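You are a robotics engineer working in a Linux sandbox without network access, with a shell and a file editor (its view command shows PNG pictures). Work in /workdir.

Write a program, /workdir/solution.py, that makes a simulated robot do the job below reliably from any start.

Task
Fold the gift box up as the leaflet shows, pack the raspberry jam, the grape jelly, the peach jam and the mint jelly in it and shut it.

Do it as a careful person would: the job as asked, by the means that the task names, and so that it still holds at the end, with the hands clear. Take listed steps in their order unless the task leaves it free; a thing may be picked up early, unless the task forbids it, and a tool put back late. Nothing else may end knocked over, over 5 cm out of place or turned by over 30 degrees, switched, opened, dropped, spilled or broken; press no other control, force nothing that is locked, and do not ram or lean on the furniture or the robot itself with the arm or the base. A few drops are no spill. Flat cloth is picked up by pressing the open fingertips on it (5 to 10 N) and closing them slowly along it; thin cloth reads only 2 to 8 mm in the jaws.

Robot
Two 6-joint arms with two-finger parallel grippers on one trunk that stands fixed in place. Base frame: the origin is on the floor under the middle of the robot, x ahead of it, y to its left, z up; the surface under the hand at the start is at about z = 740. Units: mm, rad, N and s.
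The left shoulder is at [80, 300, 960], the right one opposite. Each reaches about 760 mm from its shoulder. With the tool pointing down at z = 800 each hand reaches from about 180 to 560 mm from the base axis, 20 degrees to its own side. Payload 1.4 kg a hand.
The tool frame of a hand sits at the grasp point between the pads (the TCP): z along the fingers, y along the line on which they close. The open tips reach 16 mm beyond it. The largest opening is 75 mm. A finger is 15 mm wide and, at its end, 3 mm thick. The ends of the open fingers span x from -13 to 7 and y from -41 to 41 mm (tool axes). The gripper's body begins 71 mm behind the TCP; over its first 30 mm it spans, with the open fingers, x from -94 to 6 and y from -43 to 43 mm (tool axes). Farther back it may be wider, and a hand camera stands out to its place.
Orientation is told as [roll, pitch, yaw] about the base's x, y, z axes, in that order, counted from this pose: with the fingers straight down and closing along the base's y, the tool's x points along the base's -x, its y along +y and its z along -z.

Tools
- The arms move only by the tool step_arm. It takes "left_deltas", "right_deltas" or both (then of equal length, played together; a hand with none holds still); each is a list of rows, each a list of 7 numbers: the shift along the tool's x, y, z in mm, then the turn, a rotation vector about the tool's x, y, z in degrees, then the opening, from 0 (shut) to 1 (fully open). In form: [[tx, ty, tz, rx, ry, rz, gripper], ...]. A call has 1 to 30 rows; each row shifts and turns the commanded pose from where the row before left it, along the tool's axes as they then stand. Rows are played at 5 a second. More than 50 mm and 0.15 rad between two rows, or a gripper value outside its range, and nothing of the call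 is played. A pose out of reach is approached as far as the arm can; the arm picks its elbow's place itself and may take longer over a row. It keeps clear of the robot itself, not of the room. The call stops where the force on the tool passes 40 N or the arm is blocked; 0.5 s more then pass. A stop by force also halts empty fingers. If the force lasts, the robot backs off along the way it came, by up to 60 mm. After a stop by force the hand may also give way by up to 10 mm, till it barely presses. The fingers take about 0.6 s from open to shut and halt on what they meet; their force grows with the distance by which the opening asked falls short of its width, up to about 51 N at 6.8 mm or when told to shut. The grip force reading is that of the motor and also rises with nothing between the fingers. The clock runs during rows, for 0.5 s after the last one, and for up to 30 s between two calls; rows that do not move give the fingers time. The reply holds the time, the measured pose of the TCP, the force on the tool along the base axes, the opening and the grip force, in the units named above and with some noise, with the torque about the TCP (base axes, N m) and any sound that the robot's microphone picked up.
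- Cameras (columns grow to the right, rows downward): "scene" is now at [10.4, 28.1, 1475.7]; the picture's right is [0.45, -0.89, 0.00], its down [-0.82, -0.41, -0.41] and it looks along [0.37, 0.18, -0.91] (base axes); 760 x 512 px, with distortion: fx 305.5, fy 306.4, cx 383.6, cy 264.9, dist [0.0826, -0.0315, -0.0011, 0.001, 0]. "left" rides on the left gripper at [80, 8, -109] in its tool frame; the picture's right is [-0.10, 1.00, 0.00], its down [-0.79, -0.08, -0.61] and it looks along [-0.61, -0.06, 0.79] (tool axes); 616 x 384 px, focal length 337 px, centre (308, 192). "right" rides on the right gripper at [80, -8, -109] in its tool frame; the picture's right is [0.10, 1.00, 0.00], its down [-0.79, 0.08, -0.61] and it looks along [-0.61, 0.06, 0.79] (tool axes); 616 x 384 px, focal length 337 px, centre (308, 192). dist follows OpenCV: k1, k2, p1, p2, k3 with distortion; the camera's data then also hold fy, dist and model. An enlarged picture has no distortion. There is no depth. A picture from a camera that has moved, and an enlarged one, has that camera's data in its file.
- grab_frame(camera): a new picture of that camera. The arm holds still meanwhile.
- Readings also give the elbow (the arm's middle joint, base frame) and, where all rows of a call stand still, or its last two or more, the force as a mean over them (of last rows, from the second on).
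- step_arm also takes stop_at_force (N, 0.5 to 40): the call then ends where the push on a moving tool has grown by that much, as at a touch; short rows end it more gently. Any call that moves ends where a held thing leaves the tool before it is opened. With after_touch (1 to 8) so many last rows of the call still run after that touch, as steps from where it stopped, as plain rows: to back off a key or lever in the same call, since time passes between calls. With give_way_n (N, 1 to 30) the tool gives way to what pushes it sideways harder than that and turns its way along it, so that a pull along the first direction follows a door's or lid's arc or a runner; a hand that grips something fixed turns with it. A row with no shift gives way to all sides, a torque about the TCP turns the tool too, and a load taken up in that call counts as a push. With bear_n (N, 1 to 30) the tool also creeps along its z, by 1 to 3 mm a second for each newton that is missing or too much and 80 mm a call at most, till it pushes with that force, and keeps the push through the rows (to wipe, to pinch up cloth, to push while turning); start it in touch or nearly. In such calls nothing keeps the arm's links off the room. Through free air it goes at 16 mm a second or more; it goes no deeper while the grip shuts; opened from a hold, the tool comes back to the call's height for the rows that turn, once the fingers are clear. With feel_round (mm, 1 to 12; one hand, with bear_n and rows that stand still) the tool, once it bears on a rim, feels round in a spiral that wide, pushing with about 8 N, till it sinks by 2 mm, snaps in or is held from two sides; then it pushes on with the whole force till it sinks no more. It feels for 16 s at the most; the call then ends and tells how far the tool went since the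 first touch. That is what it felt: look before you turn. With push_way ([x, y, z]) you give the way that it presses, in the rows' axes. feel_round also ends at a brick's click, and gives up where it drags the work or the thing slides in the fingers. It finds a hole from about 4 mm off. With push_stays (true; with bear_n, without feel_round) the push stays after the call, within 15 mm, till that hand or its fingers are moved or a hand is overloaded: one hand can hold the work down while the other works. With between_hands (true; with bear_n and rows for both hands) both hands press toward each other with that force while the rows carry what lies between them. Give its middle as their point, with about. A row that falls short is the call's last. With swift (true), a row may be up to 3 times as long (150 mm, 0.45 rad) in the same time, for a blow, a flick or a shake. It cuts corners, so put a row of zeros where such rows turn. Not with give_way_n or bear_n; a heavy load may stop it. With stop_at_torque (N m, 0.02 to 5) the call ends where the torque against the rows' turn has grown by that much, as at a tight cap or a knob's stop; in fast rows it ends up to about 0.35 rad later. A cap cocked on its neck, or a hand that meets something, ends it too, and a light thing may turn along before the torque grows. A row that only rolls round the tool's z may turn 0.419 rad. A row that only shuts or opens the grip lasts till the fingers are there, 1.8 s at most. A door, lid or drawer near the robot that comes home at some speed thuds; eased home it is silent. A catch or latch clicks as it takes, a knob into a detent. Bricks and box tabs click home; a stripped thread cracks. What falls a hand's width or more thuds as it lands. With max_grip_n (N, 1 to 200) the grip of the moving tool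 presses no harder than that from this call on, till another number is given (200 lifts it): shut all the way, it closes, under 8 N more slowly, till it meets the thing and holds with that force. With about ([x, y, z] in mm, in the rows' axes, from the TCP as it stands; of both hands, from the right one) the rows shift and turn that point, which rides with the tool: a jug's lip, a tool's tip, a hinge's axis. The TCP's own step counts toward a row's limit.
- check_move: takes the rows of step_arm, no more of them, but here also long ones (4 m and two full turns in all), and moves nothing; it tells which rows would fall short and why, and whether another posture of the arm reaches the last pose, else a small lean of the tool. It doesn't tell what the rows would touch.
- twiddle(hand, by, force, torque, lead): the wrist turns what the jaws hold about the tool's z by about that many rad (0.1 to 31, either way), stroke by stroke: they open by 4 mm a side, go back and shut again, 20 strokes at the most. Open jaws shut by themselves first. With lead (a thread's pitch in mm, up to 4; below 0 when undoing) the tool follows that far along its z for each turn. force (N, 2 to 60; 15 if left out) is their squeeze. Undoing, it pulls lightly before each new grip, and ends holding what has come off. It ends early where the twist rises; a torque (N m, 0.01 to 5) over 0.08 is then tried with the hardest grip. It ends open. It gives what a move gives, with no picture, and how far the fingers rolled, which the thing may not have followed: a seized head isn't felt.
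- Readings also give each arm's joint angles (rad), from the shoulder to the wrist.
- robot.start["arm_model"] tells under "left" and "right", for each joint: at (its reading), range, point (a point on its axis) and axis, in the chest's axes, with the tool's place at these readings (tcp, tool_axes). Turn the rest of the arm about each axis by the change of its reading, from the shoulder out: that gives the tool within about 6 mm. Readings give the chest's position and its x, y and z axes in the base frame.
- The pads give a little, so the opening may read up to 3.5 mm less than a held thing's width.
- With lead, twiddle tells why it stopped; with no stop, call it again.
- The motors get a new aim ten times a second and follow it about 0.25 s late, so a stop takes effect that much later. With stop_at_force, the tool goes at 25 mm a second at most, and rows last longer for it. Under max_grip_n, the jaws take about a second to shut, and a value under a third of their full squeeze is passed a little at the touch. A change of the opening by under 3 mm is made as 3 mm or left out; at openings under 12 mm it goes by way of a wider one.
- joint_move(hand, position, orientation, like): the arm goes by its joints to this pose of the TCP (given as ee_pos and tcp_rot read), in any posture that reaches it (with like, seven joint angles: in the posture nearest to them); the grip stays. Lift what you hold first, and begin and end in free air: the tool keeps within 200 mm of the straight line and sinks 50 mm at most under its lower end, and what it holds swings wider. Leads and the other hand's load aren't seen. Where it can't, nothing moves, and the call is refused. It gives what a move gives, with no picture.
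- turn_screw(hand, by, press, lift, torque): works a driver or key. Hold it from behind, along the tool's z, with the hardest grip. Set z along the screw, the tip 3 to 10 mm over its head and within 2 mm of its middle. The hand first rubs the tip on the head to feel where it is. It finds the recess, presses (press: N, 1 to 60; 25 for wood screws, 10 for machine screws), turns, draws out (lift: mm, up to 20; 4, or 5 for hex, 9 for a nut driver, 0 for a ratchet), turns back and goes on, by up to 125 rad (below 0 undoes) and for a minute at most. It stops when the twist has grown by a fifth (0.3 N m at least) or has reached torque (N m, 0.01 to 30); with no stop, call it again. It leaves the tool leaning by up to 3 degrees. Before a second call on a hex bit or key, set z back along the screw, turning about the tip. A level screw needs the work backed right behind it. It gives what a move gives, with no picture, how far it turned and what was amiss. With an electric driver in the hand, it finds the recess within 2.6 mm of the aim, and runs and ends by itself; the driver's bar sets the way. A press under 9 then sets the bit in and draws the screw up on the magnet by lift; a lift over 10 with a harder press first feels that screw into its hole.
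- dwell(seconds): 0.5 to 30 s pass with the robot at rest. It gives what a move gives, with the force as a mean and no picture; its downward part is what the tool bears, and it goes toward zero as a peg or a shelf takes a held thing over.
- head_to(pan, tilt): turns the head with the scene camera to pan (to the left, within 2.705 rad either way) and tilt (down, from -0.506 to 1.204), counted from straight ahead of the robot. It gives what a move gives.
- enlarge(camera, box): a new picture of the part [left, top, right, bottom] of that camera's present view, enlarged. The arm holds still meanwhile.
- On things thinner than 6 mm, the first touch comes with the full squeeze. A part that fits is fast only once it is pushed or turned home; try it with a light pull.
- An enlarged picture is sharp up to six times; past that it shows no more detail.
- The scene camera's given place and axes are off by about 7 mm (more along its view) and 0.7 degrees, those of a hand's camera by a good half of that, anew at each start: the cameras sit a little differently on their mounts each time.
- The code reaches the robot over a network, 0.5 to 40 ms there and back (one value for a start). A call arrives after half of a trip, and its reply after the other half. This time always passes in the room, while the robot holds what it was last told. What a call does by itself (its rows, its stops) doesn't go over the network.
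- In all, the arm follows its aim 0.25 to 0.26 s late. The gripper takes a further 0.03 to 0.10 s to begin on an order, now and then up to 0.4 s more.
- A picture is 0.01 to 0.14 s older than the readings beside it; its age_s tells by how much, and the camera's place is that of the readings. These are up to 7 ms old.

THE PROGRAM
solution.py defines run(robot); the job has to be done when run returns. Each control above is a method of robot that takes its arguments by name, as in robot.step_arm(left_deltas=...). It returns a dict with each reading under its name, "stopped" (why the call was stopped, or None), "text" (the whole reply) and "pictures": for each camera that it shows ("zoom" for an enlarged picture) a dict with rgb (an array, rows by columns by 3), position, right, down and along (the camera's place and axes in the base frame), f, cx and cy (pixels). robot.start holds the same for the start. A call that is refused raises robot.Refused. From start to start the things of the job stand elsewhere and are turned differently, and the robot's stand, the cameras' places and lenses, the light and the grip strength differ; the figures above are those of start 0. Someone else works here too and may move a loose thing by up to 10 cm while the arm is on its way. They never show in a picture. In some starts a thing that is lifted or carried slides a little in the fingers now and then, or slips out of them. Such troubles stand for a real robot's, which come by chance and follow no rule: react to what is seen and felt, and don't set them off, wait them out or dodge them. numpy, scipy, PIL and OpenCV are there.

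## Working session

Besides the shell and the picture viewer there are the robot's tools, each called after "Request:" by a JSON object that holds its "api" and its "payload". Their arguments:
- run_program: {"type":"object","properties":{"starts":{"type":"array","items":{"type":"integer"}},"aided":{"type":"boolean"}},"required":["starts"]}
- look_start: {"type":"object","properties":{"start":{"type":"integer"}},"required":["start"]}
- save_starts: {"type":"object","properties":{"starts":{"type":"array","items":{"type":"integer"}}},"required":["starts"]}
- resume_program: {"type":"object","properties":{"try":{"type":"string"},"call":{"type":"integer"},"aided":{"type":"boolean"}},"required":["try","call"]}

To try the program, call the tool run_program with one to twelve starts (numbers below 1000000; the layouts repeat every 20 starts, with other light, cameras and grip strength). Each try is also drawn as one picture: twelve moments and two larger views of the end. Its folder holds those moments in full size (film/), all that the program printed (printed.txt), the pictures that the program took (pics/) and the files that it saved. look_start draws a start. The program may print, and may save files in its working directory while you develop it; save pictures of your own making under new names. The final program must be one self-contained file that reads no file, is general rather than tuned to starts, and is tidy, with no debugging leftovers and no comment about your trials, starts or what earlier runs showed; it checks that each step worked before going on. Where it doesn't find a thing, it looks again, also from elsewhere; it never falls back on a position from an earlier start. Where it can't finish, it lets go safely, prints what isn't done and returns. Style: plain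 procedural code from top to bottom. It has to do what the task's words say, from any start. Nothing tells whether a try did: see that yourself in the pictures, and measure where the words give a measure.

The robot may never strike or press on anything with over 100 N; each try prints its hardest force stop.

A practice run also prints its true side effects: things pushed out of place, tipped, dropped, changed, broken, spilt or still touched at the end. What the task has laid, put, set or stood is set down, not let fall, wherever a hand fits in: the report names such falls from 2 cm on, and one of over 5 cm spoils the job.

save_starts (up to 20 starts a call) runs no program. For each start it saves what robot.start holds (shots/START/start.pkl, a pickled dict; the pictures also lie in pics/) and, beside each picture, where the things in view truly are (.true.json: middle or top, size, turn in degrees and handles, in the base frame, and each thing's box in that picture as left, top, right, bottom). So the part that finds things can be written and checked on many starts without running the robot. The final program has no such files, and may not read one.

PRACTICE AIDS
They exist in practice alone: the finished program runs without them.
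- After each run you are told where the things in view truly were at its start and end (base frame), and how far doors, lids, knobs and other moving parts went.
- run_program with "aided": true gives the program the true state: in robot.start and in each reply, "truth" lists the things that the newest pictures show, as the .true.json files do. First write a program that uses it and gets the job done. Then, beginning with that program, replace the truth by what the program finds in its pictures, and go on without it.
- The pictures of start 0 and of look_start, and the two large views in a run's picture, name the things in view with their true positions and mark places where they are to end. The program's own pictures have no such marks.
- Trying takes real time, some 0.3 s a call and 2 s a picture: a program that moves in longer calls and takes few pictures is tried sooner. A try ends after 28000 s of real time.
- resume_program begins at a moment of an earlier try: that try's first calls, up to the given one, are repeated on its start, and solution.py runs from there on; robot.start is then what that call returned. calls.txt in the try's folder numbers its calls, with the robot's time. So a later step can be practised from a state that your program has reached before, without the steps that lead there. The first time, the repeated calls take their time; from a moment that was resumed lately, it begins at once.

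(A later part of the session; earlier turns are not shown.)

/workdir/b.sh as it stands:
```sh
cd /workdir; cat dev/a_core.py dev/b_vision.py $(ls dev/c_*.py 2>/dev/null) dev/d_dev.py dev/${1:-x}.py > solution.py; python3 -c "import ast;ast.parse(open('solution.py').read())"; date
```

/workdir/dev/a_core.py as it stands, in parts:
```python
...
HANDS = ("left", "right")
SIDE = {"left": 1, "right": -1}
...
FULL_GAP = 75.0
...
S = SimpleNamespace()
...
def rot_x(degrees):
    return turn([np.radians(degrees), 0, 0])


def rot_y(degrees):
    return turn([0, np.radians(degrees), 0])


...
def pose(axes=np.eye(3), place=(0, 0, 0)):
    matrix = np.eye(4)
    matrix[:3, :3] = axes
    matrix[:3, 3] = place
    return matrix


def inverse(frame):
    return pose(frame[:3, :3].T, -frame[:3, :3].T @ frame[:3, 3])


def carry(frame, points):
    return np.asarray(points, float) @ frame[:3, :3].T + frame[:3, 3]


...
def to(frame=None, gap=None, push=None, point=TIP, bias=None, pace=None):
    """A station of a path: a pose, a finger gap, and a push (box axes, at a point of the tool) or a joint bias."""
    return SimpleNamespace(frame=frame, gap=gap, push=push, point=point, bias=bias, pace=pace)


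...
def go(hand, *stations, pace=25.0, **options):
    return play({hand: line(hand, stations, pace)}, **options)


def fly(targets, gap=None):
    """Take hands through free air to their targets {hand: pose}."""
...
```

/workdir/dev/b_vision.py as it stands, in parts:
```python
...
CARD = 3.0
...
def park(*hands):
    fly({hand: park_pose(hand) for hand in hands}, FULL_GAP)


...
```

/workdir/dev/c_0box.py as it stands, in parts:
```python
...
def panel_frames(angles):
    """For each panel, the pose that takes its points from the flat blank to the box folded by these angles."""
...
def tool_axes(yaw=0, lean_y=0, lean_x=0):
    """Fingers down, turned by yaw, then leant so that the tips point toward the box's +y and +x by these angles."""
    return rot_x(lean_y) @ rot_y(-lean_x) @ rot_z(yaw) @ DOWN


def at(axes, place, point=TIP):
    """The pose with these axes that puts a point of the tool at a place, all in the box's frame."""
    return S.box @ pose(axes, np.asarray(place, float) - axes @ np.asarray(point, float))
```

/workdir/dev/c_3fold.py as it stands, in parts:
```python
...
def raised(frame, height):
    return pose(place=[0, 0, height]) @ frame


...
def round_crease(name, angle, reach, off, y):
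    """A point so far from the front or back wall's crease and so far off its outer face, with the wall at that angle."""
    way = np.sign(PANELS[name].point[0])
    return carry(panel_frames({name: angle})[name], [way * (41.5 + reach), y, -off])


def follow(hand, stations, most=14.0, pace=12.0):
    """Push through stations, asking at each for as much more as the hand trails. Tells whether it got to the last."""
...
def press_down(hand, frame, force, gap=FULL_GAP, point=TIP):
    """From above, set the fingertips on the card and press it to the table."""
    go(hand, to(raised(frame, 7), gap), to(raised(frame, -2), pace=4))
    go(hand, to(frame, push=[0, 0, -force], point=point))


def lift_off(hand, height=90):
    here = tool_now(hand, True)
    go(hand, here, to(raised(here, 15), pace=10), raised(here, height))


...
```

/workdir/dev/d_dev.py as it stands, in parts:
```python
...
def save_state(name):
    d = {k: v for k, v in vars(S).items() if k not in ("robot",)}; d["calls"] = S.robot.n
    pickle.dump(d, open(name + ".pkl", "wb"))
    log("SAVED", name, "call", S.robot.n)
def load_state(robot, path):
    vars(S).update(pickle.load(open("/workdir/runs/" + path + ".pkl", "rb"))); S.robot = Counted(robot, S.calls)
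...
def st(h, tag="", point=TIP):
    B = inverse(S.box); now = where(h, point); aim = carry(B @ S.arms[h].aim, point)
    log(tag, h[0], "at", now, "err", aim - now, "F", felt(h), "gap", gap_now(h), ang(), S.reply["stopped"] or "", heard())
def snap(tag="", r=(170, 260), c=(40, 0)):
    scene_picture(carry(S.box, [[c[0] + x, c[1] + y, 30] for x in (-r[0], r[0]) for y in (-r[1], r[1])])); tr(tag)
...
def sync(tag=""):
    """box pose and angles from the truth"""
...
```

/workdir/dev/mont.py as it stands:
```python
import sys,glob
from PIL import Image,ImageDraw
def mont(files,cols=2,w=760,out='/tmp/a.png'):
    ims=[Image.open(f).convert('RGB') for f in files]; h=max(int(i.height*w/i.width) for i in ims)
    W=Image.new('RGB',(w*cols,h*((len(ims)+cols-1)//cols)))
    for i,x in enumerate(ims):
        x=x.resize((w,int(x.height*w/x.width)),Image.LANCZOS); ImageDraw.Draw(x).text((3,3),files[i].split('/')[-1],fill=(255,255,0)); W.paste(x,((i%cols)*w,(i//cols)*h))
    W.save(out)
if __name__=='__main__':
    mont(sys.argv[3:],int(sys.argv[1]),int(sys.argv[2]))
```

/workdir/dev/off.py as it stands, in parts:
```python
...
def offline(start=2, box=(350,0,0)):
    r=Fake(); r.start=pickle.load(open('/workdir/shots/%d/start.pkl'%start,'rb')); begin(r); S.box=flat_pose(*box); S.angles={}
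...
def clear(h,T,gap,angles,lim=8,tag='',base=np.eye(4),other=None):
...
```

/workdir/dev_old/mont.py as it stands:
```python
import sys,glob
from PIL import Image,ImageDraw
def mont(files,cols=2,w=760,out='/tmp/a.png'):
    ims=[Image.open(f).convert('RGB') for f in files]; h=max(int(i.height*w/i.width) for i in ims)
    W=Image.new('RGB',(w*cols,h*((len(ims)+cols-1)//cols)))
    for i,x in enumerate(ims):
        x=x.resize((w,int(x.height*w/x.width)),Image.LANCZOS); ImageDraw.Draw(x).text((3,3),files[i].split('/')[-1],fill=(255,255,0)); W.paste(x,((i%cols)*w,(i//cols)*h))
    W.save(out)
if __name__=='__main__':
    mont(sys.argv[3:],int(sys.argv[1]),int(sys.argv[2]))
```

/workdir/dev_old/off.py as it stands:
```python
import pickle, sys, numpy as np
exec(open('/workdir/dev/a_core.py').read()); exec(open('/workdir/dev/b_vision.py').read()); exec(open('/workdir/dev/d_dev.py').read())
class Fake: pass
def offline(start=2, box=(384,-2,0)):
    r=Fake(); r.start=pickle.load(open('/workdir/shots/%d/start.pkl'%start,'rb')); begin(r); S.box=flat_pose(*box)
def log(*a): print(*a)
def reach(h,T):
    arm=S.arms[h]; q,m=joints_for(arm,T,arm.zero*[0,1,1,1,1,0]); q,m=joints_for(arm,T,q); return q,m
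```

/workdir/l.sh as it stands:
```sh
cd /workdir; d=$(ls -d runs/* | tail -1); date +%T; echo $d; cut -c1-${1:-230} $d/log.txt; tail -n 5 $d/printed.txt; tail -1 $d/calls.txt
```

```bash
cd /workdir && grep "out of reach" runs/027_start2/log.txt | cut -c100-400; cat > /tmp/t.py <<'EOF'
exec(open('/workdir/dev/off.py').read())
offline(2,(339,0,0))
A={'front':81}
def wall_grip(h,a,y,depth=28):
    return at(rot_y(a-90)@tool_axes(-90*SIDE[h]), carry(panel_frames({'front':a})['front'],[-41.5-depth,y,1.5]),(0,0,0))
G=wall_grip('left',81,50); clear('left',G,20,A,tag='pinch')
tilt=pose(place=[-41.5,0,8])@pose(rot_y(-12))@pose(place=[41.5,0,0])
G2=S.box@tilt@inverse(S.box)@G; clear('left',G2,3,A,tag='tilt',base=tilt)
H=at(tool_axes(0,0,28),(5,0,3)); 
for lx in (0,10,20):
  for ly in (50,55):
    clear('right',at(tool_axes(0,ly,lx),(205,-90,3)),0,A,tag='under %d %d'%(lx,ly),base=pose(place=[-41.5,0,4])@pose(rot_y(-7))@pose(place=[41.5,0,0]),lim=10)
for a in (12,30,50,80):
    A['back']=a; clear('left',H,75,A,tag='hold %d'%a,lim=10)
    clear('right',at(tool_axes(0,52,10),round_crease('back',a,163,2,-90)),0,A,tag='  push %d'%a,other=('left',H,75))
H=at(tool_axes(0,0,0),(10,217,3))
for a in (50,80,100,120,138):
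    A['back']=a; clear('left',H,75,A,tag='hold %d'%a,lim=10)
    clear('right',at(tool_axes(0,52,10),round_crease('back',a,163,2,-90)),0,A,tag='  push %d'%a,other=('left',H,75))
EOF
python3 /tmp/t.py
```

```text
and out of reach, approached as far as the arm can: row 4 (row 4: the arm would meet the other arm; short by 11.0 mm and 0.087 rad)
pinch l j3 1.05 w [ 264.   11. 1011.] | 
tilt l j2 0.96 w [ 221.   17. 1007.] | f+/front -0@z14, f-/front 0@z-10
under 0 50 r j3 0.66 w [ 578. -231.  941.] | f+/table 3, f+/tuck 3@z-18, f-/table 1
under 0 55 r j4 0.58 w [ 577. -241.  928.] | f+/table 3, f+/tuck 6@z-18, f-/table 1
under 10 50 r j4 0.72 w [ 528. -237.  937.] | f+/table 2, f+/lid 9@z-24, f+/tuck 2@z-20, f-/table 0
under 10 55 r j4 0.63 w [ 526. -247.  923.] | f+/table 2, f+/lid 9@z-22, f+/tuck 5@z-20, f-/table 0
under 20 50 r j4 0.81 w [ 482. -239.  928.] | f+/table 2, f+/lid 2@z-26, f+/tuck 1@z-22, f+/RW 7@z-26, f-/table -0, f-/lid 8@z-24, f-/RW 7@z-38, body/RW 10
under 20 55 r j4 0.73 w [ 479. -248.  913.] | f+/table 2, f+/lid 2@z-24, f+/tuck 4@z-22, f+/RW 7@z-28, f-/table -0, f-/RW 8@z-44, body/table 9, body/RW 9
hold 12 l j2 1.12 w [284.  17. 999.] | f+/table 0, f+/floor -1@z14, f-/table 0, f-/floor -1@z14
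  push 12 r j4 0.69 w [ 524. -241.  961.] | f+/tuck -1@z10, f-/tuck -1@z10, hands 115 wrists 353
hold 30 l j2 1.12 w [284.  17. 999.] | f+/table 0, f+/floor -1@z14, f-/table 0, f-/floor -1@z14
  push 30 r j4 0.69 w [ 506. -241. 1009.] | f+/tuck -1@z10, f-/tuck -1@z2, hands 117 wrists 339
hold 50 l j2 1.12 w [284.  17. 999.] | f+/table 0, f+/floor -1@z14, f-/table 0, f-/floor -1@z14
  push 50 r j4 0.69 w [ 469. -242. 1052.] | f+/tuck -1@z6, f-/tuck -1@z14, hands 97 wrists 319
hold 80 l j2 1.12 w [284.  17. 999.] | f+/table 0, f+/floor -1@z14, f+/lid 6@z-52, f-/table 0, f-/floor -1@z14, f-/lid 6@z-52, body/lid 9
  push 80 r j4 0.71 w [ 392. -243. 1087.] | f+/tuck -1@z10, f-/tuck -1@z10, hands 58 wrists 287
hold 50 l j3 1.00 w [ 394.  217. 1003.] | f+/table 3, f+/LI 0@z16, f-/table 3, f-/LW -0@z-54, f-/LO 0@z16, f-/LT 9@z16, body/LW 6
  push 50 r j4 0.69 w [ 469. -242. 1052.] | f+/tuck -1@z6, f-/tuck -1@z14, hands 254 wrists 472
hold 80 l j3 1.00 w [ 394.  217. 1003.] | f+/table 3, f+/LI 0@z16, f-/table 3, f-/LBE 9@z-32, f-/LW 8@z-62, f-/LO 0@z16, f-/LT 9@z16, body/LW 6
  push 80 r j4 0.71 w [ 392. -243. 1087.] | f+/tuck -1@z10, f-/tuck -1@z10, hands 259 wrists 467
hold 100 l j3 1.00 w [ 394.  217. 1003.] | f+/table 3, f+/LI 0@z16, f-/table 3, f-/LBE 9@z-32, f-/LW 8@z-62, f-/LO 0@z16, f-/LT 9@z16, body/LW 6
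  push 100 r j4 0.72 w [ 334. -244. 1087.] | f+/tuck -1@z-4, f-/tuck -1@z-4, hands 260 wrists 467
hold 120 l j3 1.00 w [ 394.  217. 1003.] | f+/table 3, f+/LI 0@z16, f-/table 3, f-/LW 6@z-60, f-/LO 0@z16, f-/LT 9@z16
  push 120 r j2 0.60 w [ 279. -246. 1066.] | f+/tuck -1@z12, f-/tuck -1@z4, hands 259 wrists 470
hold 138 l j3 1.00 w [ 394.  217. 1003.] | f+/table 3, f+/LI 0@z16, f-/table 3, f-/LO 0@z16, f-/LT 9@z16
  push 138 r j2 0.38 w [ 237. -248. 1033.] | f+/tuck -1@z14, f-/tuck -1@z6, hands 261 wrists 475
```

```bash
cd /workdir && cat >> dev/c_3fold.py <<'EOF'


def grip_front_wall(hand, y):
    """Take the standing front wall by its faces."""
    angle = S.angles["front"]
    axes = rot_y(angle - 90) @ tool_axes(-90 * SIDE[hand])
    grip, above = (at(axes, round_crease("front", angle, reach, -CARD / 2, y), (0, 0, 0)) for reach in (30, 100))
    fly({hand: above}, 30)
    go(hand, to(grip, pace=15), to(gap=0), max_grip_n=200)
    return grip


def tipped(grip, tilt, lift):
    """The grip with the box tipped toward the robot about its front crease, and lifted."""
    about = pose(place=[-41.5, 0, lift]) @ pose(rot_y(-tilt)) @ pose(place=[41.5, 0, 0])
    return S.box @ about @ inverse(S.box) @ grip


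def leave_front_wall(hand, grip):
    go(hand, to(grip, pace=8), to(gap=30), grip @ pose(place=[0, 0, -70]))


def hold_floor(hand, y, x=5, force=22):
    frame = at(tool_axes(0, 0, 28), (x, y, CARD))
    fly({hand: at(tool_axes(0, 0, 28), (x - 10, y, 90))}, FULL_GAP)
    press_down(hand, frame, force)


def fold_back_wall():
    hand, holder = "right", "left"
    axes = tool_axes(0, 52, 10)
    def station(angle, y=-90):
        return to(at(axes, round_crease("back", angle, 163, 2, y)))
    fly({hand: at(axes, (205, -135, 60))}, 0)
    grip = grip_front_wall(holder, 50); st(holder, "grip")
    go(holder, to(tipped(grip, 13, 8), pace=6)); snap("tipped")
    go(hand, at(axes, (205, -130, 5)), to(at(axes, (205, -90, 4)), pace=10)); st(hand, "under")
    leave_front_wall(holder, grip); snap("on finger")
    hold_floor(holder, -10); st(holder, "hold")
    follow(hand, [station(a) for a in (10, 22, 35, 48, 60, 72, 78)], pace=15); snap("up")
    go(hand, station(60), station(42), station(30))
    lift_off(holder); snap("rest"); save_state("s2")
    frame = at(tool_axes(), (10, 226, CARD))
    fly({holder: raised(frame, 90)}, 56)
    press_down(holder, frame, 26, 56); st(holder, "hold")
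    follow(hand, [station(a, y) for a, y in ((45, -90), (60, -85), (75, -70), (90, -55), (105, -40), (118, -40), (130, -40), (138, -40), (138, -40))], pace=15); snap("over")
    S.robot.dwell(seconds=4)
    go(hand, *[station(a, y) for a, y in ((125, -40), (105, -40), (88, -50), (72, -90), (68, -190))], pace=18)
    lift_off(holder)
EOF
cat > dev/x.py <<'EOF'
def run(robot):
    load_state(robot, "027_start2/s1"); S.angles["front"] = 81
    fold_back_wall(); park(*HANDS); sync("back"); save_state("s3")
EOF
sh b.sh
```

```text
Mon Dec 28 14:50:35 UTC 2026
```

Request:
{"api": "resume_program", "payload": {"try": "027_start2", "call": 47, "aided": true}}

```text
start 2: the program ran to its end; ended at 128 s after 41 calls; force stops 0; side effects: none; picture: runs/028_start2/film.png
truly, at the start (base frame, mm): gift box middle [384.0, -2.0, 741.0], turned -88.0 degrees; raspberry jam middle [479.0, 220.0, 761.0], turned -178.0 degrees; gift box inside top [388.0, -2.0, 743.0], turned -88.0 degrees; grape jelly middle [597.0, 288.0, 761.0], turned 22.0 degrees; peach jam middle [460.0, -335.0, 761.0], turned -1.0 degrees; mint jelly middle [593.0, -352.0, 761.0], turned -43.0 degrees; gift box left outer wall middle [379.0, 154.0, 741.0], turned to -0.0 degrees (shut 90.0, open 0.0); gift box left wall top middle [378.0, 190.0, 741.0], turned to -0.0 degrees (shut 90.0, open 0.0); gift box left front ear middle [308.0, 133.0, 741.0], turned to -0.0 degrees (shut 90.0, open 0.0); gift box left inner wall middle [377.0, 224.0, 741.0], turned to -0.0 degrees (shut 90.0, open 0.0); gift box left back ear middle [452.0, 138.0, 741.0], turned to 0.0 degrees (shut 90.0, open 0.0); gift box right front ear middle [316.0, -142.0, 741.0], turned to -0.0 degrees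 (shut 90.0, open 0.0); gift box left lid wing middle [525.0, 137.0, 741.0], turned to 0.0 degrees (shut 90.0, open 0.0); gift box front wall middle [310.0, -4.0, 741.0], turned to -0.0 degrees (shut 90.0, open 0.0); gift box right outer wall middle [388.0, -158.0, 741.0], turned to -0.0 degrees (shut 90.0, open 0.0); gift box right wall top middle [389.0, -194.0, 741.0], turned to -0.0 degrees (shut 90.0, open 0.0)
truly, at the end (base frame, mm): gift box middle [340.0, 3.0, 742.0], turned -87.0 degrees; raspberry jam middle [479.0, 220.0, 761.0], turned -178.0 degrees; gift box inside top [344.0, 3.0, 743.0], turned -87.0 degrees; grape jelly middle [597.0, 288.0, 761.0], turned 22.0 degrees; peach jam middle [460.0, -335.0, 761.0], turned -1.0 degrees; mint jelly middle [593.0, -352.0, 761.0], turned -43.0 degrees; gift box left inner wall middle [327.0, 230.0, 742.0], turned to -0.4 degrees (shut 90.0, open 0.0); gift box right inner wall middle [353.0, -223.0, 743.0], turned to 0.0 degrees (shut 90.0, open 0.0); gift box left wall top middle [329.0, 195.0, 742.0], turned to 0.3 degrees (shut 90.0, open 0.0); gift box right wall top middle [351.0, -188.0, 742.0], turned to 0.1 degrees (shut 90.0, open 0.0); gift box left front ear middle [283.0, 138.0, 771.0], turned to -1.1 degrees (shut 90.0, open 0.0); gift box right front ear middle [299.0, -137.0, 771.0], turned to -1.1 degrees (shut 90.0, open 0.0); gift box left outer wall middle [331.0, 159.0, 742.0], turned to -0.0 degrees (shut 90.0, open 0.0); gift box right outer wall middle [349.0, -152.0, 742.0], turned to 0.6 degrees (shut 90.0, open 0.0); gift box left back ear middle [404.0, 145.0, 742.0], turned to 0.1 degrees (shut 90.0, open 0.0); gift box right back ear middle [420.0, -130.0, 742.0], turned to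 0.8 degrees (shut 90.0, open 0.0)
truly, parts that move: gift box left outer wall turns from 90 (shut) to 0 (open) degrees: -0 at the start, -0.1 to 1.7 on the way, -0 at the end; gift box left wall top turns from 90 (shut) to 0 (open) degrees: -0 at the start, -0 to 0.4 on the way, 0.3 at the end; gift box left front ear turns from 90 (shut) to 0 (open) degrees: -0 at the start, -1.1 to -0 on the way, -1.1 at the end; gift box left inner wall turns from 90 (shut) to 0 (open) degrees: -0 at the start, -0.4 to -0 on the way, -0.4 at the end; gift box left back ear turns from 90 (shut) to 0 (open) degrees: 0 at the start, 0 to 0.1 on the way, 0.1 at the end; gift box right front ear turns from 90 (shut) to 0 (open) degrees: -0 at the start, -6.7 to -0 on the way, -1.1 at the end; gift box left lid wing turns from 90 (shut) to 0 (open) degrees: 0 at the start, 0 to 0.1 on the way, 0.1 at the end; gift box front wall turns from 90 (shut) to 0 (open) degrees: -0 at the start, -0 to 139.5 on the way, 76.7 at the end
```

```bash
cd /workdir && sh l.sh 170; python3 dev/mont.py 3 500 $(ls $(ls -d runs/* | tail -1)/pics/*zoom.png | tail -6)
```

```text
14:54:16
runs/028_start2
  76.2 grip l at [-43.6  50.5  15. ] err [-0.1 -0.5  0.3] F [-0.1 -0.6  1.5] gap 2.2 front=81  
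  77.2 tipped TRUTH ([338.0, -4.0, 747.0], -89.0, 1) front=67
  79.3 under r at [201.3 -92.    2.1] err [3.7 2.  1.9] F [-1.  -1.8  0.3] gap 0.0 front=67  
  81.7 on finger TRUTH ([340.0, 3.0, 742.0], -87.0, 0) front=77
  87.9 hold l at [ 5.1 -7.5  1.5] err [-0.1 -2.5  1.5] F [-1.1 -0.4 26.9] gap 74.6 front=77  
  88.8  f r at [204.4 -89.4  24.6] err [-1.8 -0.6  1.8] F [ 0.3 -0.7  0. ] gap 0.0 front=77  
  89.9  f r at [195.5 -90.5  61.2] err [-1.6  0.5 -1.8] F [ 2.5 -0.7 -1.1] gap 0.0 front=77  
  91.0  f r at [178.1 -89.3  92. ] err [-1.  -0.7  0.1] F [ 2.6 -0.7 -1.4] gap 0.0 front=77  
  92.2  f r at [153.9 -89.1 120.4] err [-0.7 -0.9 -0.1] F [ 1.7 -0.   0. ] gap 0.0 front=77  
  93.3  f r at [126.6 -91.2 140.9] err [-0.6  1.2  0. ] F [ 0.7 -0.3  0.2] gap 0.0 front=77  
  94.4  f r at [ 96.5 -90.4 156.6] err [-1.3  0.4 -1.1] F [ 1.4 -0.8 -0.6] gap 0.0 front=77  
  95.4  f r at [ 79.9 -90.2 160.3] err [-1.1  0.2 -0.1] F [ 2.9  0.  -0.2] gap 0.0 front=77  
  95.4 up TRUTH ([340.0, 3.0, 741.0], -87.0, 0) front=77
  99.5 rest TRUTH ([340.0, 3.0, 741.0], -87.0, 0) front=77
  99.5 SAVED s2 call 70
 104.4 hold l at [  9.6 227.6   2.7] err [ 0.4 -1.6  0.3] F [ 0.4  2.2 31.2] gap 55.4   
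 105.5  f r at [159.1 -90.8 114.7] err [ 0.1  0.8 -0.5] F [ 2.7 -0.1 -0.6] gap 0.0   
 106.6  f r at [126.5 -86.  141.1] err [-0.4  1.  -0.2] F [ 2.4 -0.  -0.5] gap 0.0   
 108.0  f r at [ 88.1 -70.1 158.7] err [-1.1  0.1 -0.6] F [ 1.5 -1.2 -0.6] gap 0.0   
 109.3  f r at [ 45.1 -54.8 165.2] err [-0.1 -0.2 -0.7] F [ 1.7 -0.2 -0.2] gap 0.0 front=77  
 110.6  f r at [  4.2 -39.6 160.7] err [-1.5 -0.4 -0.8] F [ 1.9  1.4 -0.2] gap 0.0 front=77  
 111.7  f r at [-31.3 -39.3 147. ] err [-0.6 -0.7  0.1] F [ 1.7  0.2 -0.5] gap 0.0 front=77  
 112.9  f r at [-58.4 -41.1 130. ] err [-2.2  1.1 -1.4] F [ 1.4  0.7 -0.5] gap 0.0 front=77  
 113.8  f r at [-77.6 -39.2 114.1] err [ 0.3 -0.8 -1. ] F [ 0.4 -0.4  1.1] gap 0.0 front=77  
 114.5  f r at [-77.4 -40.2 112.9] err [0.1 0.2 0.3] F [-1.3 -0.9  1.1] gap 0.0 front=77  
 114.5 over TRUTH ([340.0, 3.0, 742.0], -87.0, 0) front=77
 128.1 back TRUTH ([340.0, 3.0, 742.0], -87.0, 0) 
 128.1 SAVED s3 call 88
88 128.1 s enlarge
```

View /tmp/a.png

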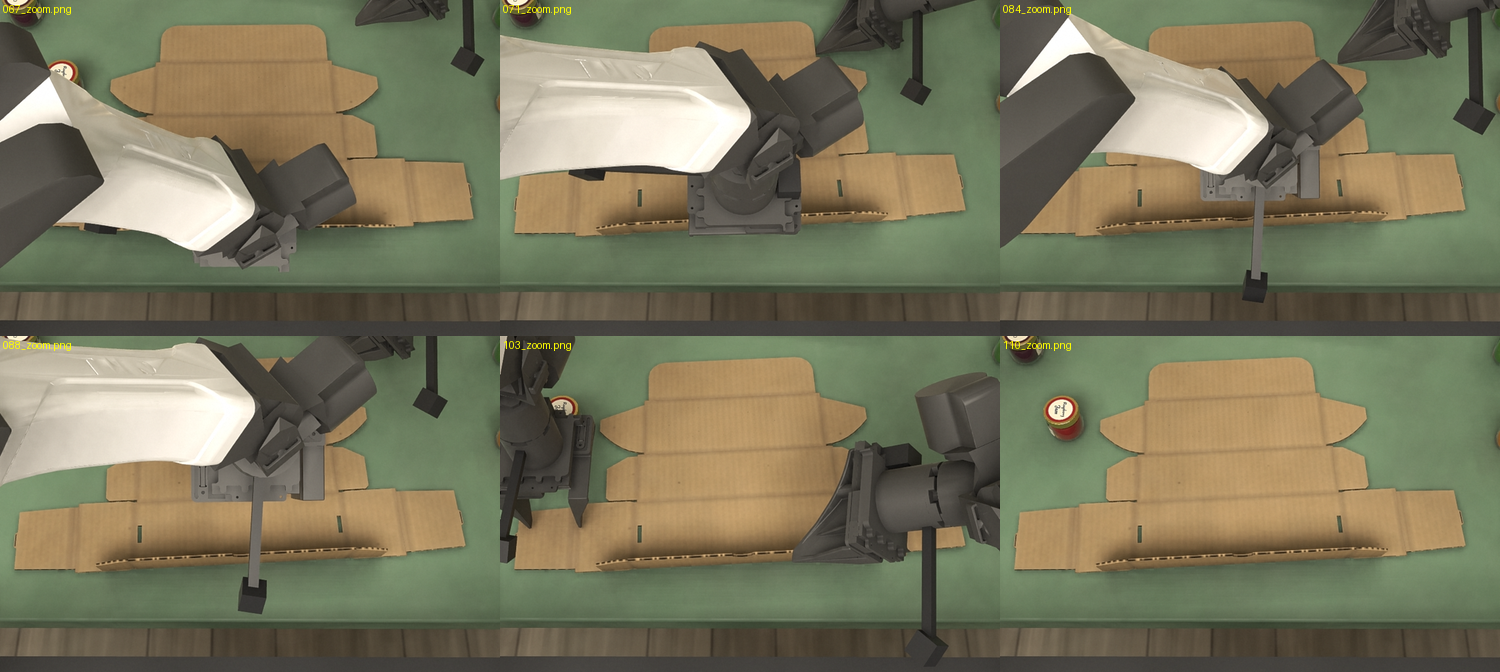

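```bash
cd /workdir && python3 - <<'EOF'
s=open('dev/c_3fold.py').read()
a=s.index('def tipped('); b=s.index('def leave_front_wall')
s=s[:a]+'''def tipped(grip, hand, tilt=8):
    """The grip with the box tipped about that hand's end, which lifts the other end."""
    edge = np.array([0, 150 * SIDE[hand], 0])
    return S.box @ pose(place=edge) @ pose(rot_x(-tilt * SIDE[hand])) @ pose(place=-edge) @ inverse(S.box) @ grip


'''+s[b:]
s=s.replace("tipped(grip, 13, 8)","tipped(grip, holder)")
open('dev/c_3fold.py','w').write(s)
EOF
sh b.sh
```

```text
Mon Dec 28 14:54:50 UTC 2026
```

Request:
{"api": "resume_program", "payload": {"try": "027_start2", "call": 47, "aided": true}}

```text
start 2: the program ran to its end; ended at 125 s after 38 calls; force stops 1, the hardest at 40 N; side effects: none; picture: runs/029_start2/film.png
truly, at the start (base frame, mm): gift box middle [384.0, -2.0, 741.0], turned -88.0 degrees; raspberry jam middle [479.0, 220.0, 761.0], turned -178.0 degrees; gift box inside top [388.0, -2.0, 743.0], turned -88.0 degrees; grape jelly middle [597.0, 288.0, 761.0], turned 22.0 degrees; peach jam middle [460.0, -335.0, 761.0], turned -1.0 degrees; mint jelly middle [593.0, -352.0, 761.0], turned -43.0 degrees; gift box left outer wall middle [379.0, 154.0, 741.0], turned to -0.0 degrees (shut 90.0, open 0.0); gift box left wall top middle [378.0, 190.0, 741.0], turned to -0.0 degrees (shut 90.0, open 0.0); gift box left front ear middle [308.0, 133.0, 741.0], turned to -0.0 degrees (shut 90.0, open 0.0); gift box left inner wall middle [377.0, 224.0, 741.0], turned to -0.0 degrees (shut 90.0, open 0.0); gift box left back ear middle [452.0, 138.0, 741.0], turned to 0.0 degrees (shut 90.0, open 0.0); gift box right front ear middle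 [316.0, -142.0, 741.0], turned to -0.0 degrees (shut 90.0, open 0.0); gift box left lid wing middle [525.0, 137.0, 741.0], turned to 0.0 degrees (shut 90.0, open 0.0); gift box front wall middle [310.0, -4.0, 741.0], turned to -0.0 degrees (shut 90.0, open 0.0); gift box right outer wall middle [388.0, -158.0, 741.0], turned to -0.0 degrees (shut 90.0, open 0.0); gift box right wall top middle [389.0, -194.0, 741.0], turned to -0.0 degrees (shut 90.0, open 0.0)
truly, at the end (base frame, mm): gift box middle [343.0, 1.0, 746.0], turned -87.0 degrees; raspberry jam middle [479.0, 220.0, 761.0], turned -178.0 degrees; gift box inside top [347.0, 1.0, 747.0], turned -87.0 degrees; grape jelly middle [597.0, 288.0, 761.0], turned 22.0 degrees; peach jam middle [460.0, -335.0, 761.0], turned -1.0 degrees; mint jelly middle [593.0, -352.0, 761.0], turned -43.0 degrees; gift box left inner wall middle [332.0, 227.0, 746.0], turned to -0.2 degrees (shut 90.0, open 0.0); gift box right inner wall middle [353.0, -226.0, 746.0], turned to -0.0 degrees (shut 90.0, open 0.0); gift box left wall top middle [334.0, 192.0, 746.0], turned to 0.2 degrees (shut 90.0, open 0.0); gift box right wall top middle [352.0, -191.0, 746.0], turned to 0.0 degrees (shut 90.0, open 0.0); gift box left front ear middle [293.0, 136.0, 780.0], turned to -1.1 degrees (shut 90.0, open 0.0); gift box right front ear middle [305.0, -139.0, 780.0], turned to -1.1 degrees (shut 90.0, open 0.0); gift box left outer wall middle [335.0, 157.0, 746.0], turned to -0.0 degrees (shut 90.0, open 0.0); gift box right outer wall middle [350.0, -155.0, 746.0], turned to 0.1 degrees (shut 90.0, open 0.0); gift box left back ear middle [408.0, 142.0, 742.0], turned to 1.4 degrees (shut 90.0, open 0.0); gift box right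 back ear middle [421.0, -133.0, 742.0], turned to 0.3 degrees (shut 90.0, open 0.0)
truly, parts that move: gift box left outer wall turns from 90 (shut) to 0 (open) degrees: -0 at the start, -0 to 3.7 on the way, -0 at the end; gift box left wall top turns from 90 (shut) to 0 (open) degrees: -0 at the start, -0 to 2.6 on the way, 0.2 at the end; gift box left front ear turns from 90 (shut) to 0 (open) degrees: -0 at the start, -1.1 to -0 on the way, -1.1 at the end; gift box left inner wall turns from 90 (shut) to 0 (open) degrees: -0 at the start, -0.2 to 0.7 on the way, -0.2 at the end; gift box left back ear turns from 90 (shut) to 0 (open) degrees: 0 at the start, 0 to 1.4 on the way, 1.4 at the end; gift box right front ear turns from 90 (shut) to 0 (open) degrees: -0 at the start, -1.1 to -0 on the way, -1.1 at the end; gift box left lid wing turns from 90 (shut) to 0 (open) degrees: 0 at the start, 0 to 1.3 on the way, 1.3 at the end; gift box front wall turns from 90 (shut) to 0 (open) degrees: -0 at the start, -0 to 80.8 on the way, 80.5 at the end
```

```bash
cd /workdir && sh l.sh 170; python3 dev/mont.py 3 500 $(ls $(ls -d runs/* | tail -1)/pics/*zoom.png | tail -6)
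```

```text
14:56:32
runs/029_start2
  76.4 grip l at [-43.7  50.3  15.3] err [ 0.  -0.3  0. ] F [-0.6 -0.5  1.2] gap 2.2 front=81  
  77.5 tipped TRUTH ([339.0, 1.0, 760.0], -89.0, 7) front=80 LO=4 LT=2
  79.7 under r at [200.7 -89.3   3.6] err [ 4.3 -0.7  0.4] F [ 1.  -1.  -0.6] gap 0.0 front=80 LO=4 LT=3  
  81.8 on finger TRUTH ([341.0, 0.0, 744.0], -88.0, 3) front=81
  87.8 hold l at [ 5.9 -6.6  2.3] err [-0.9 -3.4  0.7] F [-1.5 -0.7 27.1] gap 74.6 back=4 front=81 lid=2  
  88.7  f r at [199.2 -91.9  19.8] err [3.4 1.9 6.5] F [-2.5 -0.2 -2.2] gap 0.0 back=8 front=81 lid=4  
  90.0  f r at [194.  -94.   54.4] err [-0.1  4.   4.9] F [ 1.3 -2.1 -4.1] gap 0.0 back=18 front=81 lid=8  
  91.4  f r at [182.2 -95.9  82.3] err [0.3 0.1 0.3] F [-0.7 -1.  -0.1] gap 0.0 back=6 front=81 lid=-2 stopped in row 3 (left hand): the force on the tool passed its limi
  91.4 up TRUTH ([342.0, 1.0, 741.0], -87.0, 0) back=6 front=81 lid=-2
  95.7 rest TRUTH ([343.0, 1.0, 746.0], -87.0, 5) back=6 front=81
  95.7 SAVED s2 call 66
 101.5 hold l at [  5.6 227.7   2. ] err [ 4.4 -1.7  1. ] F [-1.1 -3.1 31.3] gap 55.7   
 102.6  f r at [158.5 -89.8 112.8] err [ 0.7 -0.2  1.5] F [ 1.6 -1.  -0.8] gap 0.0   
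 103.7  f r at [127.5 -85.2 141.2] err [-1.4  0.2 -0.3] F [ 3.3  0.1 -1.5] gap 0.0 back=6  
 105.0  f r at [ 89.1 -71.6 159.7] err [-2.   1.6 -1.6] F [3.6 0.2 0.1] gap 0.0 back=6  
 106.4  f r at [ 45.5 -54.7 166.5] err [-0.5 -0.3 -2. ] F [ 2.8 -0.1 -0.2] gap 0.0 back=6 front=80  
 107.7  f r at [  3.9 -40.  160.2] err [-1.2  0.  -0.3] F [ 1.4 -0.  -0.2] gap 0.0 back=6 front=80  
 108.8  f r at [-31.5 -40.7 148. ] err [-0.4  0.7 -0.9] F [ 0.8 -0.3 -0.3] gap 0.0 back=6 front=80  
 110.0  f r at [-59.8 -39.2 129.6] err [-0.8 -0.8 -1. ] F [ 2.1 -0.6  0.2] gap 0.0 front=80  
 110.9  f r at [-77.3 -39.3 114. ] err [ 0.1 -0.7 -0.8] F [ 0.5 -0.5  0.7] gap 0.0 front=80  
 111.6  f r at [-76.4 -39.6 112.8] err [-0.9 -0.4  0.4] F [-0.6  1.  -0.7] gap 0.0 front=80  
 111.6 over TRUTH ([343.0, 1.0, 742.0], -87.0, 0) front=80
 125.2 back TRUTH ([343.0, 1.0, 746.0], -87.0, 6) 
 125.2 SAVED s3 call 85
85 125.2 s enlarge
```

View /tmp/a.png

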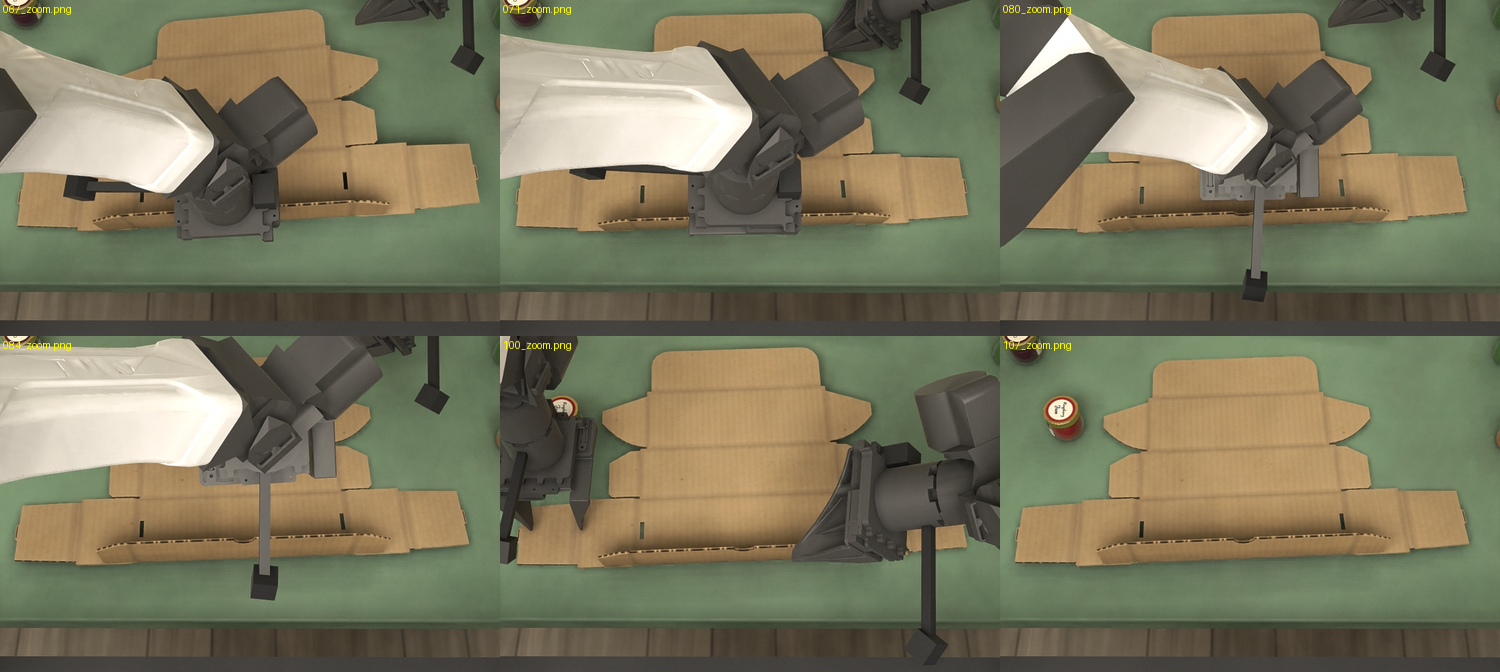

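```bash
cd /workdir && python3 - <<'EOF'
s=open('dev/c_3fold.py').read()
s=s.replace("to(at(axes, (205, -90, 4)), pace=10))","to(at(axes, (208, -85, 4)), pace=10))")
s=s.replace("def hold_floor(hand, y, x=5, force=22)","def hold_floor(hand, y, x=5, force=18)")
s=s.replace("[station(a) for a in (10, 22, 35, 48, 60, 72, 78)]","[station(a, -65) for a in (6, 20, 35, 48, 60, 70, 75)]")
s=s.replace("go(hand, station(60), station(42), station(30))","go(hand, station(60, -65), station(42, -65), station(33, -65))")
s=s.replace("((45, -90), (60, -85), (75, -70), (90, -55),","((45, -65), (60, -60), (75, -55), (90, -50),").replace("frame, 26, 56","frame, 22, 56")
open('dev/c_3fold.py','w').write(s)
EOF
sh b.sh
```

```text
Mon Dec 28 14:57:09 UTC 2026
```

Request:
{"api": "resume_program", "payload": {"try": "027_start2", "call": 47, "aided": true}}

```text
start 2: the program ran to its end; ended at 127 s after 42 calls; force stops 0; side effects: none; picture: runs/030_start2/film.png
truly, at the start (base frame, mm): gift box middle [384.0, -2.0, 741.0], turned -88.0 degrees; raspberry jam middle [479.0, 220.0, 761.0], turned -178.0 degrees; gift box inside top [388.0, -2.0, 743.0], turned -88.0 degrees; grape jelly middle [597.0, 288.0, 761.0], turned 22.0 degrees; peach jam middle [460.0, -335.0, 761.0], turned -1.0 degrees; mint jelly middle [593.0, -352.0, 761.0], turned -43.0 degrees; gift box left outer wall middle [379.0, 154.0, 741.0], turned to -0.0 degrees (shut 90.0, open 0.0); gift box left wall top middle [378.0, 190.0, 741.0], turned to -0.0 degrees (shut 90.0, open 0.0); gift box left front ear middle [308.0, 133.0, 741.0], turned to -0.0 degrees (shut 90.0, open 0.0); gift box left inner wall middle [377.0, 224.0, 741.0], turned to -0.0 degrees (shut 90.0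, open 0.0); gift box left back ear middle [452.0, 138.0, 741.0], turned to 0.0 degrees (shut 90.0, open 0.0); gift box right front ear middle [316.0, -142.0, 741.0], turned to -0.0 degrees (shut 90.0, open 0.0); gift box left lid wing middle [525.0, 137.0, 741.0], turned to 0.0 degrees (shut 90.0, open 0.0); gift box front wall middle [310.0, -4.0, 741.0], turned to -0.0 degrees (shut 90.0, open 0.0); gift box right outer wall middle [388.0, -158.0, 741.0], turned to -0.0 degrees (shut 90.0, open 0.0); gift box right wall top middle [389.0, -194.0, 741.0], turned to -0.0 degrees (shut 90.0, open 0.0)
truly, at the end (base frame, mm): gift box middle [346.0, -1.0, 741.0], turned -90.0 degrees; raspberry jam middle [479.0, 220.0, 761.0], turned -178.0 degrees; gift box inside top [350.0, -1.0, 743.0], turned -90.0 degrees; grape jelly middle [597.0, 288.0, 761.0], turned 22.0 degrees; peach jam middle [460.0, -335.0, 761.0], turned -1.0 degrees; mint jelly middle [593.0, -352.0, 761.0], turned -43.0 degrees; gift box left inner wall middle [348.0, 226.0, 742.0], turned to -0.1 degrees (shut 90.0, open 0.0); gift box right inner wall middle [345.0, -227.0, 742.0], turned to -0.1 degrees (shut 90.0, open 0.0); gift box left wall top middle [347.0, 191.0, 742.0], turned to -0.0 degrees (shut 90.0, open 0.0); gift box right wall top middle [346.0, -192.0, 742.0], turned to -0.0 degrees (shut 90.0, open 0.0); gift box left front ear middle [300.0, 137.0, 772.0], turned to -1.0 degrees (shut 90.0, open 0.0); gift box right front ear middle [299.0, -138.0, 772.0], turned to -1.1 degrees (shut 90.0, open 0.0); gift box left outer wall middle [347.0, 155.0, 742.0], turned to 0.1 degrees (shut 90.0, open 0.0); gift box right outer wall middle [346.0, -157.0, 742.0], turned to 0.1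 degrees (shut 90.0, open 0.0); gift box right lid wing middle [417.0, -136.0, 841.0], turned to 0.2 degrees (shut 90.0, open 0.0); gift box left lid wing middle [428.0, 131.0, 838.0], turned to -27.4 degrees (shut 90.0, open 0.0)
truly, parts that move: gift box left outer wall turns from 90 (shut) to 0 (open) degrees: -0 at the start, -0 to 3.6 on the way, 0.1 at the end; gift box left wall top turns from 90 (shut) to 0 (open) degrees: -0 at the start, -0 to 2.2 on the way, -0 at the end; gift box left front ear turns from 90 (shut) to 0 (open) degrees: -0 at the start, -1.1 to -0 on the way, -1 at the end; gift box left inner wall turns from 90 (shut) to 0 (open) degrees: -0 at the start, -0.4 to 1 on the way, -0.1 at the end; gift box left back ear turns from 90 (shut) to 0 (open) degrees: 0 at the start, -2.2 to 1.3 on the way, -1.3 at the end; gift box right front ear turns from 90 (shut) to 0 (open) degrees: -0 at the start, -1.1 to -0 on the way, -1.1 at the end; gift box left lid wing turns from 90 (shut) to 0 (open) degrees: 0 at the start, -57.3 to 1.2 on the way, -27.4 at the end; gift box front wall turns from 90 (shut) to 0 (open) degrees: -0 at the start, -0 to 80.8 on the way, 80.3 at the end
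```

```bash
cd /workdir && sh l.sh 170; python3 dev/mont.py 2 600 $(ls $(ls -d runs/* | tail -1)/pics/*zoom.png | tail -4)
```

```text
14:59:14
runs/030_start2
  76.3 grip l at [-43.   50.1  15.5] err [-0.7 -0.1 -0.2] F [ 0.2 -1.5  2.2] gap 2.2 front=81  
  77.4 tipped TRUTH ([339.0, 1.0, 761.0], -89.0, 7) front=80 LO=4 LT=2
  79.5 under r at [203.7 -83.4   4.9] err [ 4.3 -1.6 -0.9] F [-0.6  0.7 -0.2] gap 0.0 front=80 LO=4 LT=2  
  81.7 on finger TRUTH ([341.0, 0.0, 745.0], -88.0, 5) front=81
  87.7 hold l at [ 5.9 -8.6  4.4] err [-0.9 -1.4 -1.4] F [-2.9 -1.1 25.4] gap 74.6 back=6 front=81 lid=3  
  88.6  f r at [207.3 -77.3   3.2] err [-3.3 12.3 11.8] F [ 0.7 -6.3 -1.9] gap 0.0 back=6 front=81 lid=3  
  89.8  f r at [200.5 -68.2  48.7] err [-4.6  3.2  5.2] F [ 3.  -6.1 -4.9] gap 0.0 back=20 front=80 lid=8  
  90.9  f r at [176.1 -65.3  88.8] err [0.9 0.3 3.3] F [-0.3 -6.5 -4. ] gap 0.0 back=38 front=80 lid=8  
  92.0  f r at [152.5 -66.5 116.5] err [0.7 1.5 3.8] F [ 4.1 -6.1 -5.7] gap 0.0 back=53 front=80 lid=8  
  93.2  f r at [130.9 -65.4 143.3] err [-4.9  0.4 -2.4] F [ 4.4 -4.9 -2.4] gap 0.0 back=65 front=80 lid=8  
  94.1  f r at [101.6 -59.5 160.9] err [-1.  -5.5 -7.5] F [ 4.4 -1.7 -0.5] gap 0.0 back=76 front=80 lid=8 tuck=2  
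  94.8  f r at [ 88.5 -60.3 163.7] err [-1.4 -4.7 -5.7] F [2.5 0.8 1.4] gap 0.0 back=79 front=80 lid=9 tuck=5  
  94.8 up TRUTH ([346.0, 8.0, 741.0], -82.0, 0) back=79 front=80 lid=9 tuck=5
  98.7 rest TRUTH ([345.0, 9.0, 742.0], -82.0, 0) back=40 front=80 lid=2
  98.7 SAVED s2 call 70
 103.3 hold l at [  9.1 227.7   3.5] err [ 0.9 -1.7 -0.5] F [-0.9  0.5 25.9] gap 55.4 lid=2  
 104.6  f r at [163.1 -65.8 113. ] err [-3.9  0.8  1.2] F [ 3.9 -0.7  0.6] gap 0.0 LO=2 LW=-18 lid=3  
 105.8  f r at [133.4 -62.5 140.6] err [-7.4  2.5  0.3] F [ 1.9 -3.9  0. ] gap 0.0 LO=4 LW=-46 lid=5  
 106.9  f r at [ 90.2 -56.2 158.1] err [-3.1  1.2 -0.1] F [ 3.5 -3.9  0.9] gap 0.0 LO=4 LW=-57 lid=7  
 108.0  f r at [ 40.1 -47.4 166. ] err [ 4.9 -2.6 -1.5] F [ 3.7 -0.3 -0.7] gap 0.0 LBE=-2 LO=4 LW=-35 lid=7  
 109.1  f r at [  3.2 -38.3 161.8] err [-0.5 -1.7 -2. ] F [ 2.7  0.1 -0.6] gap 0.0 LBE=-2 LO=3 LW=-28 lid=7  
 110.3  f r at [-32.4 -39.7 148.2] err [ 0.5 -0.3 -1.2] F [2.6 0.1 0. ] gap 0.0 front=80 LW=-28 lid=7 tuck=2  
 111.4  f r at [-60.2 -40.7 130.4] err [-0.4  0.7 -1.8] F [ 0.6  0.6 -0.3] gap 0.0 front=80 LW=-28 lid=7 tuck=2  
 112.3  f r at [-76.4 -40.  116.3] err [-0.8 -0.  -3.1] F [ 1.2 -1.4  2.4] gap 0.0 front=80 LW=-28 lid=8 tuck=2  
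 113.0  f r at [-78.1 -39.5 113.1] err [ 0.8 -0.5  0. ] F [-0.  -0.2  1.4] gap 0.0 front=80 LBE=-2 LW=-28 lid=8 tuck=2  
 113.0 over TRUTH ([342.0, 10.0, 742.0], -83.0, 0) front=80 LBE=-2 LW=-28 lid=8 tuck=2
 127.1 back TRUTH ([346.0, -1.0, 741.0], -90.0, 0) LW=-27
 127.1 SAVED s3 call 89
89 127.2 s enlarge
```

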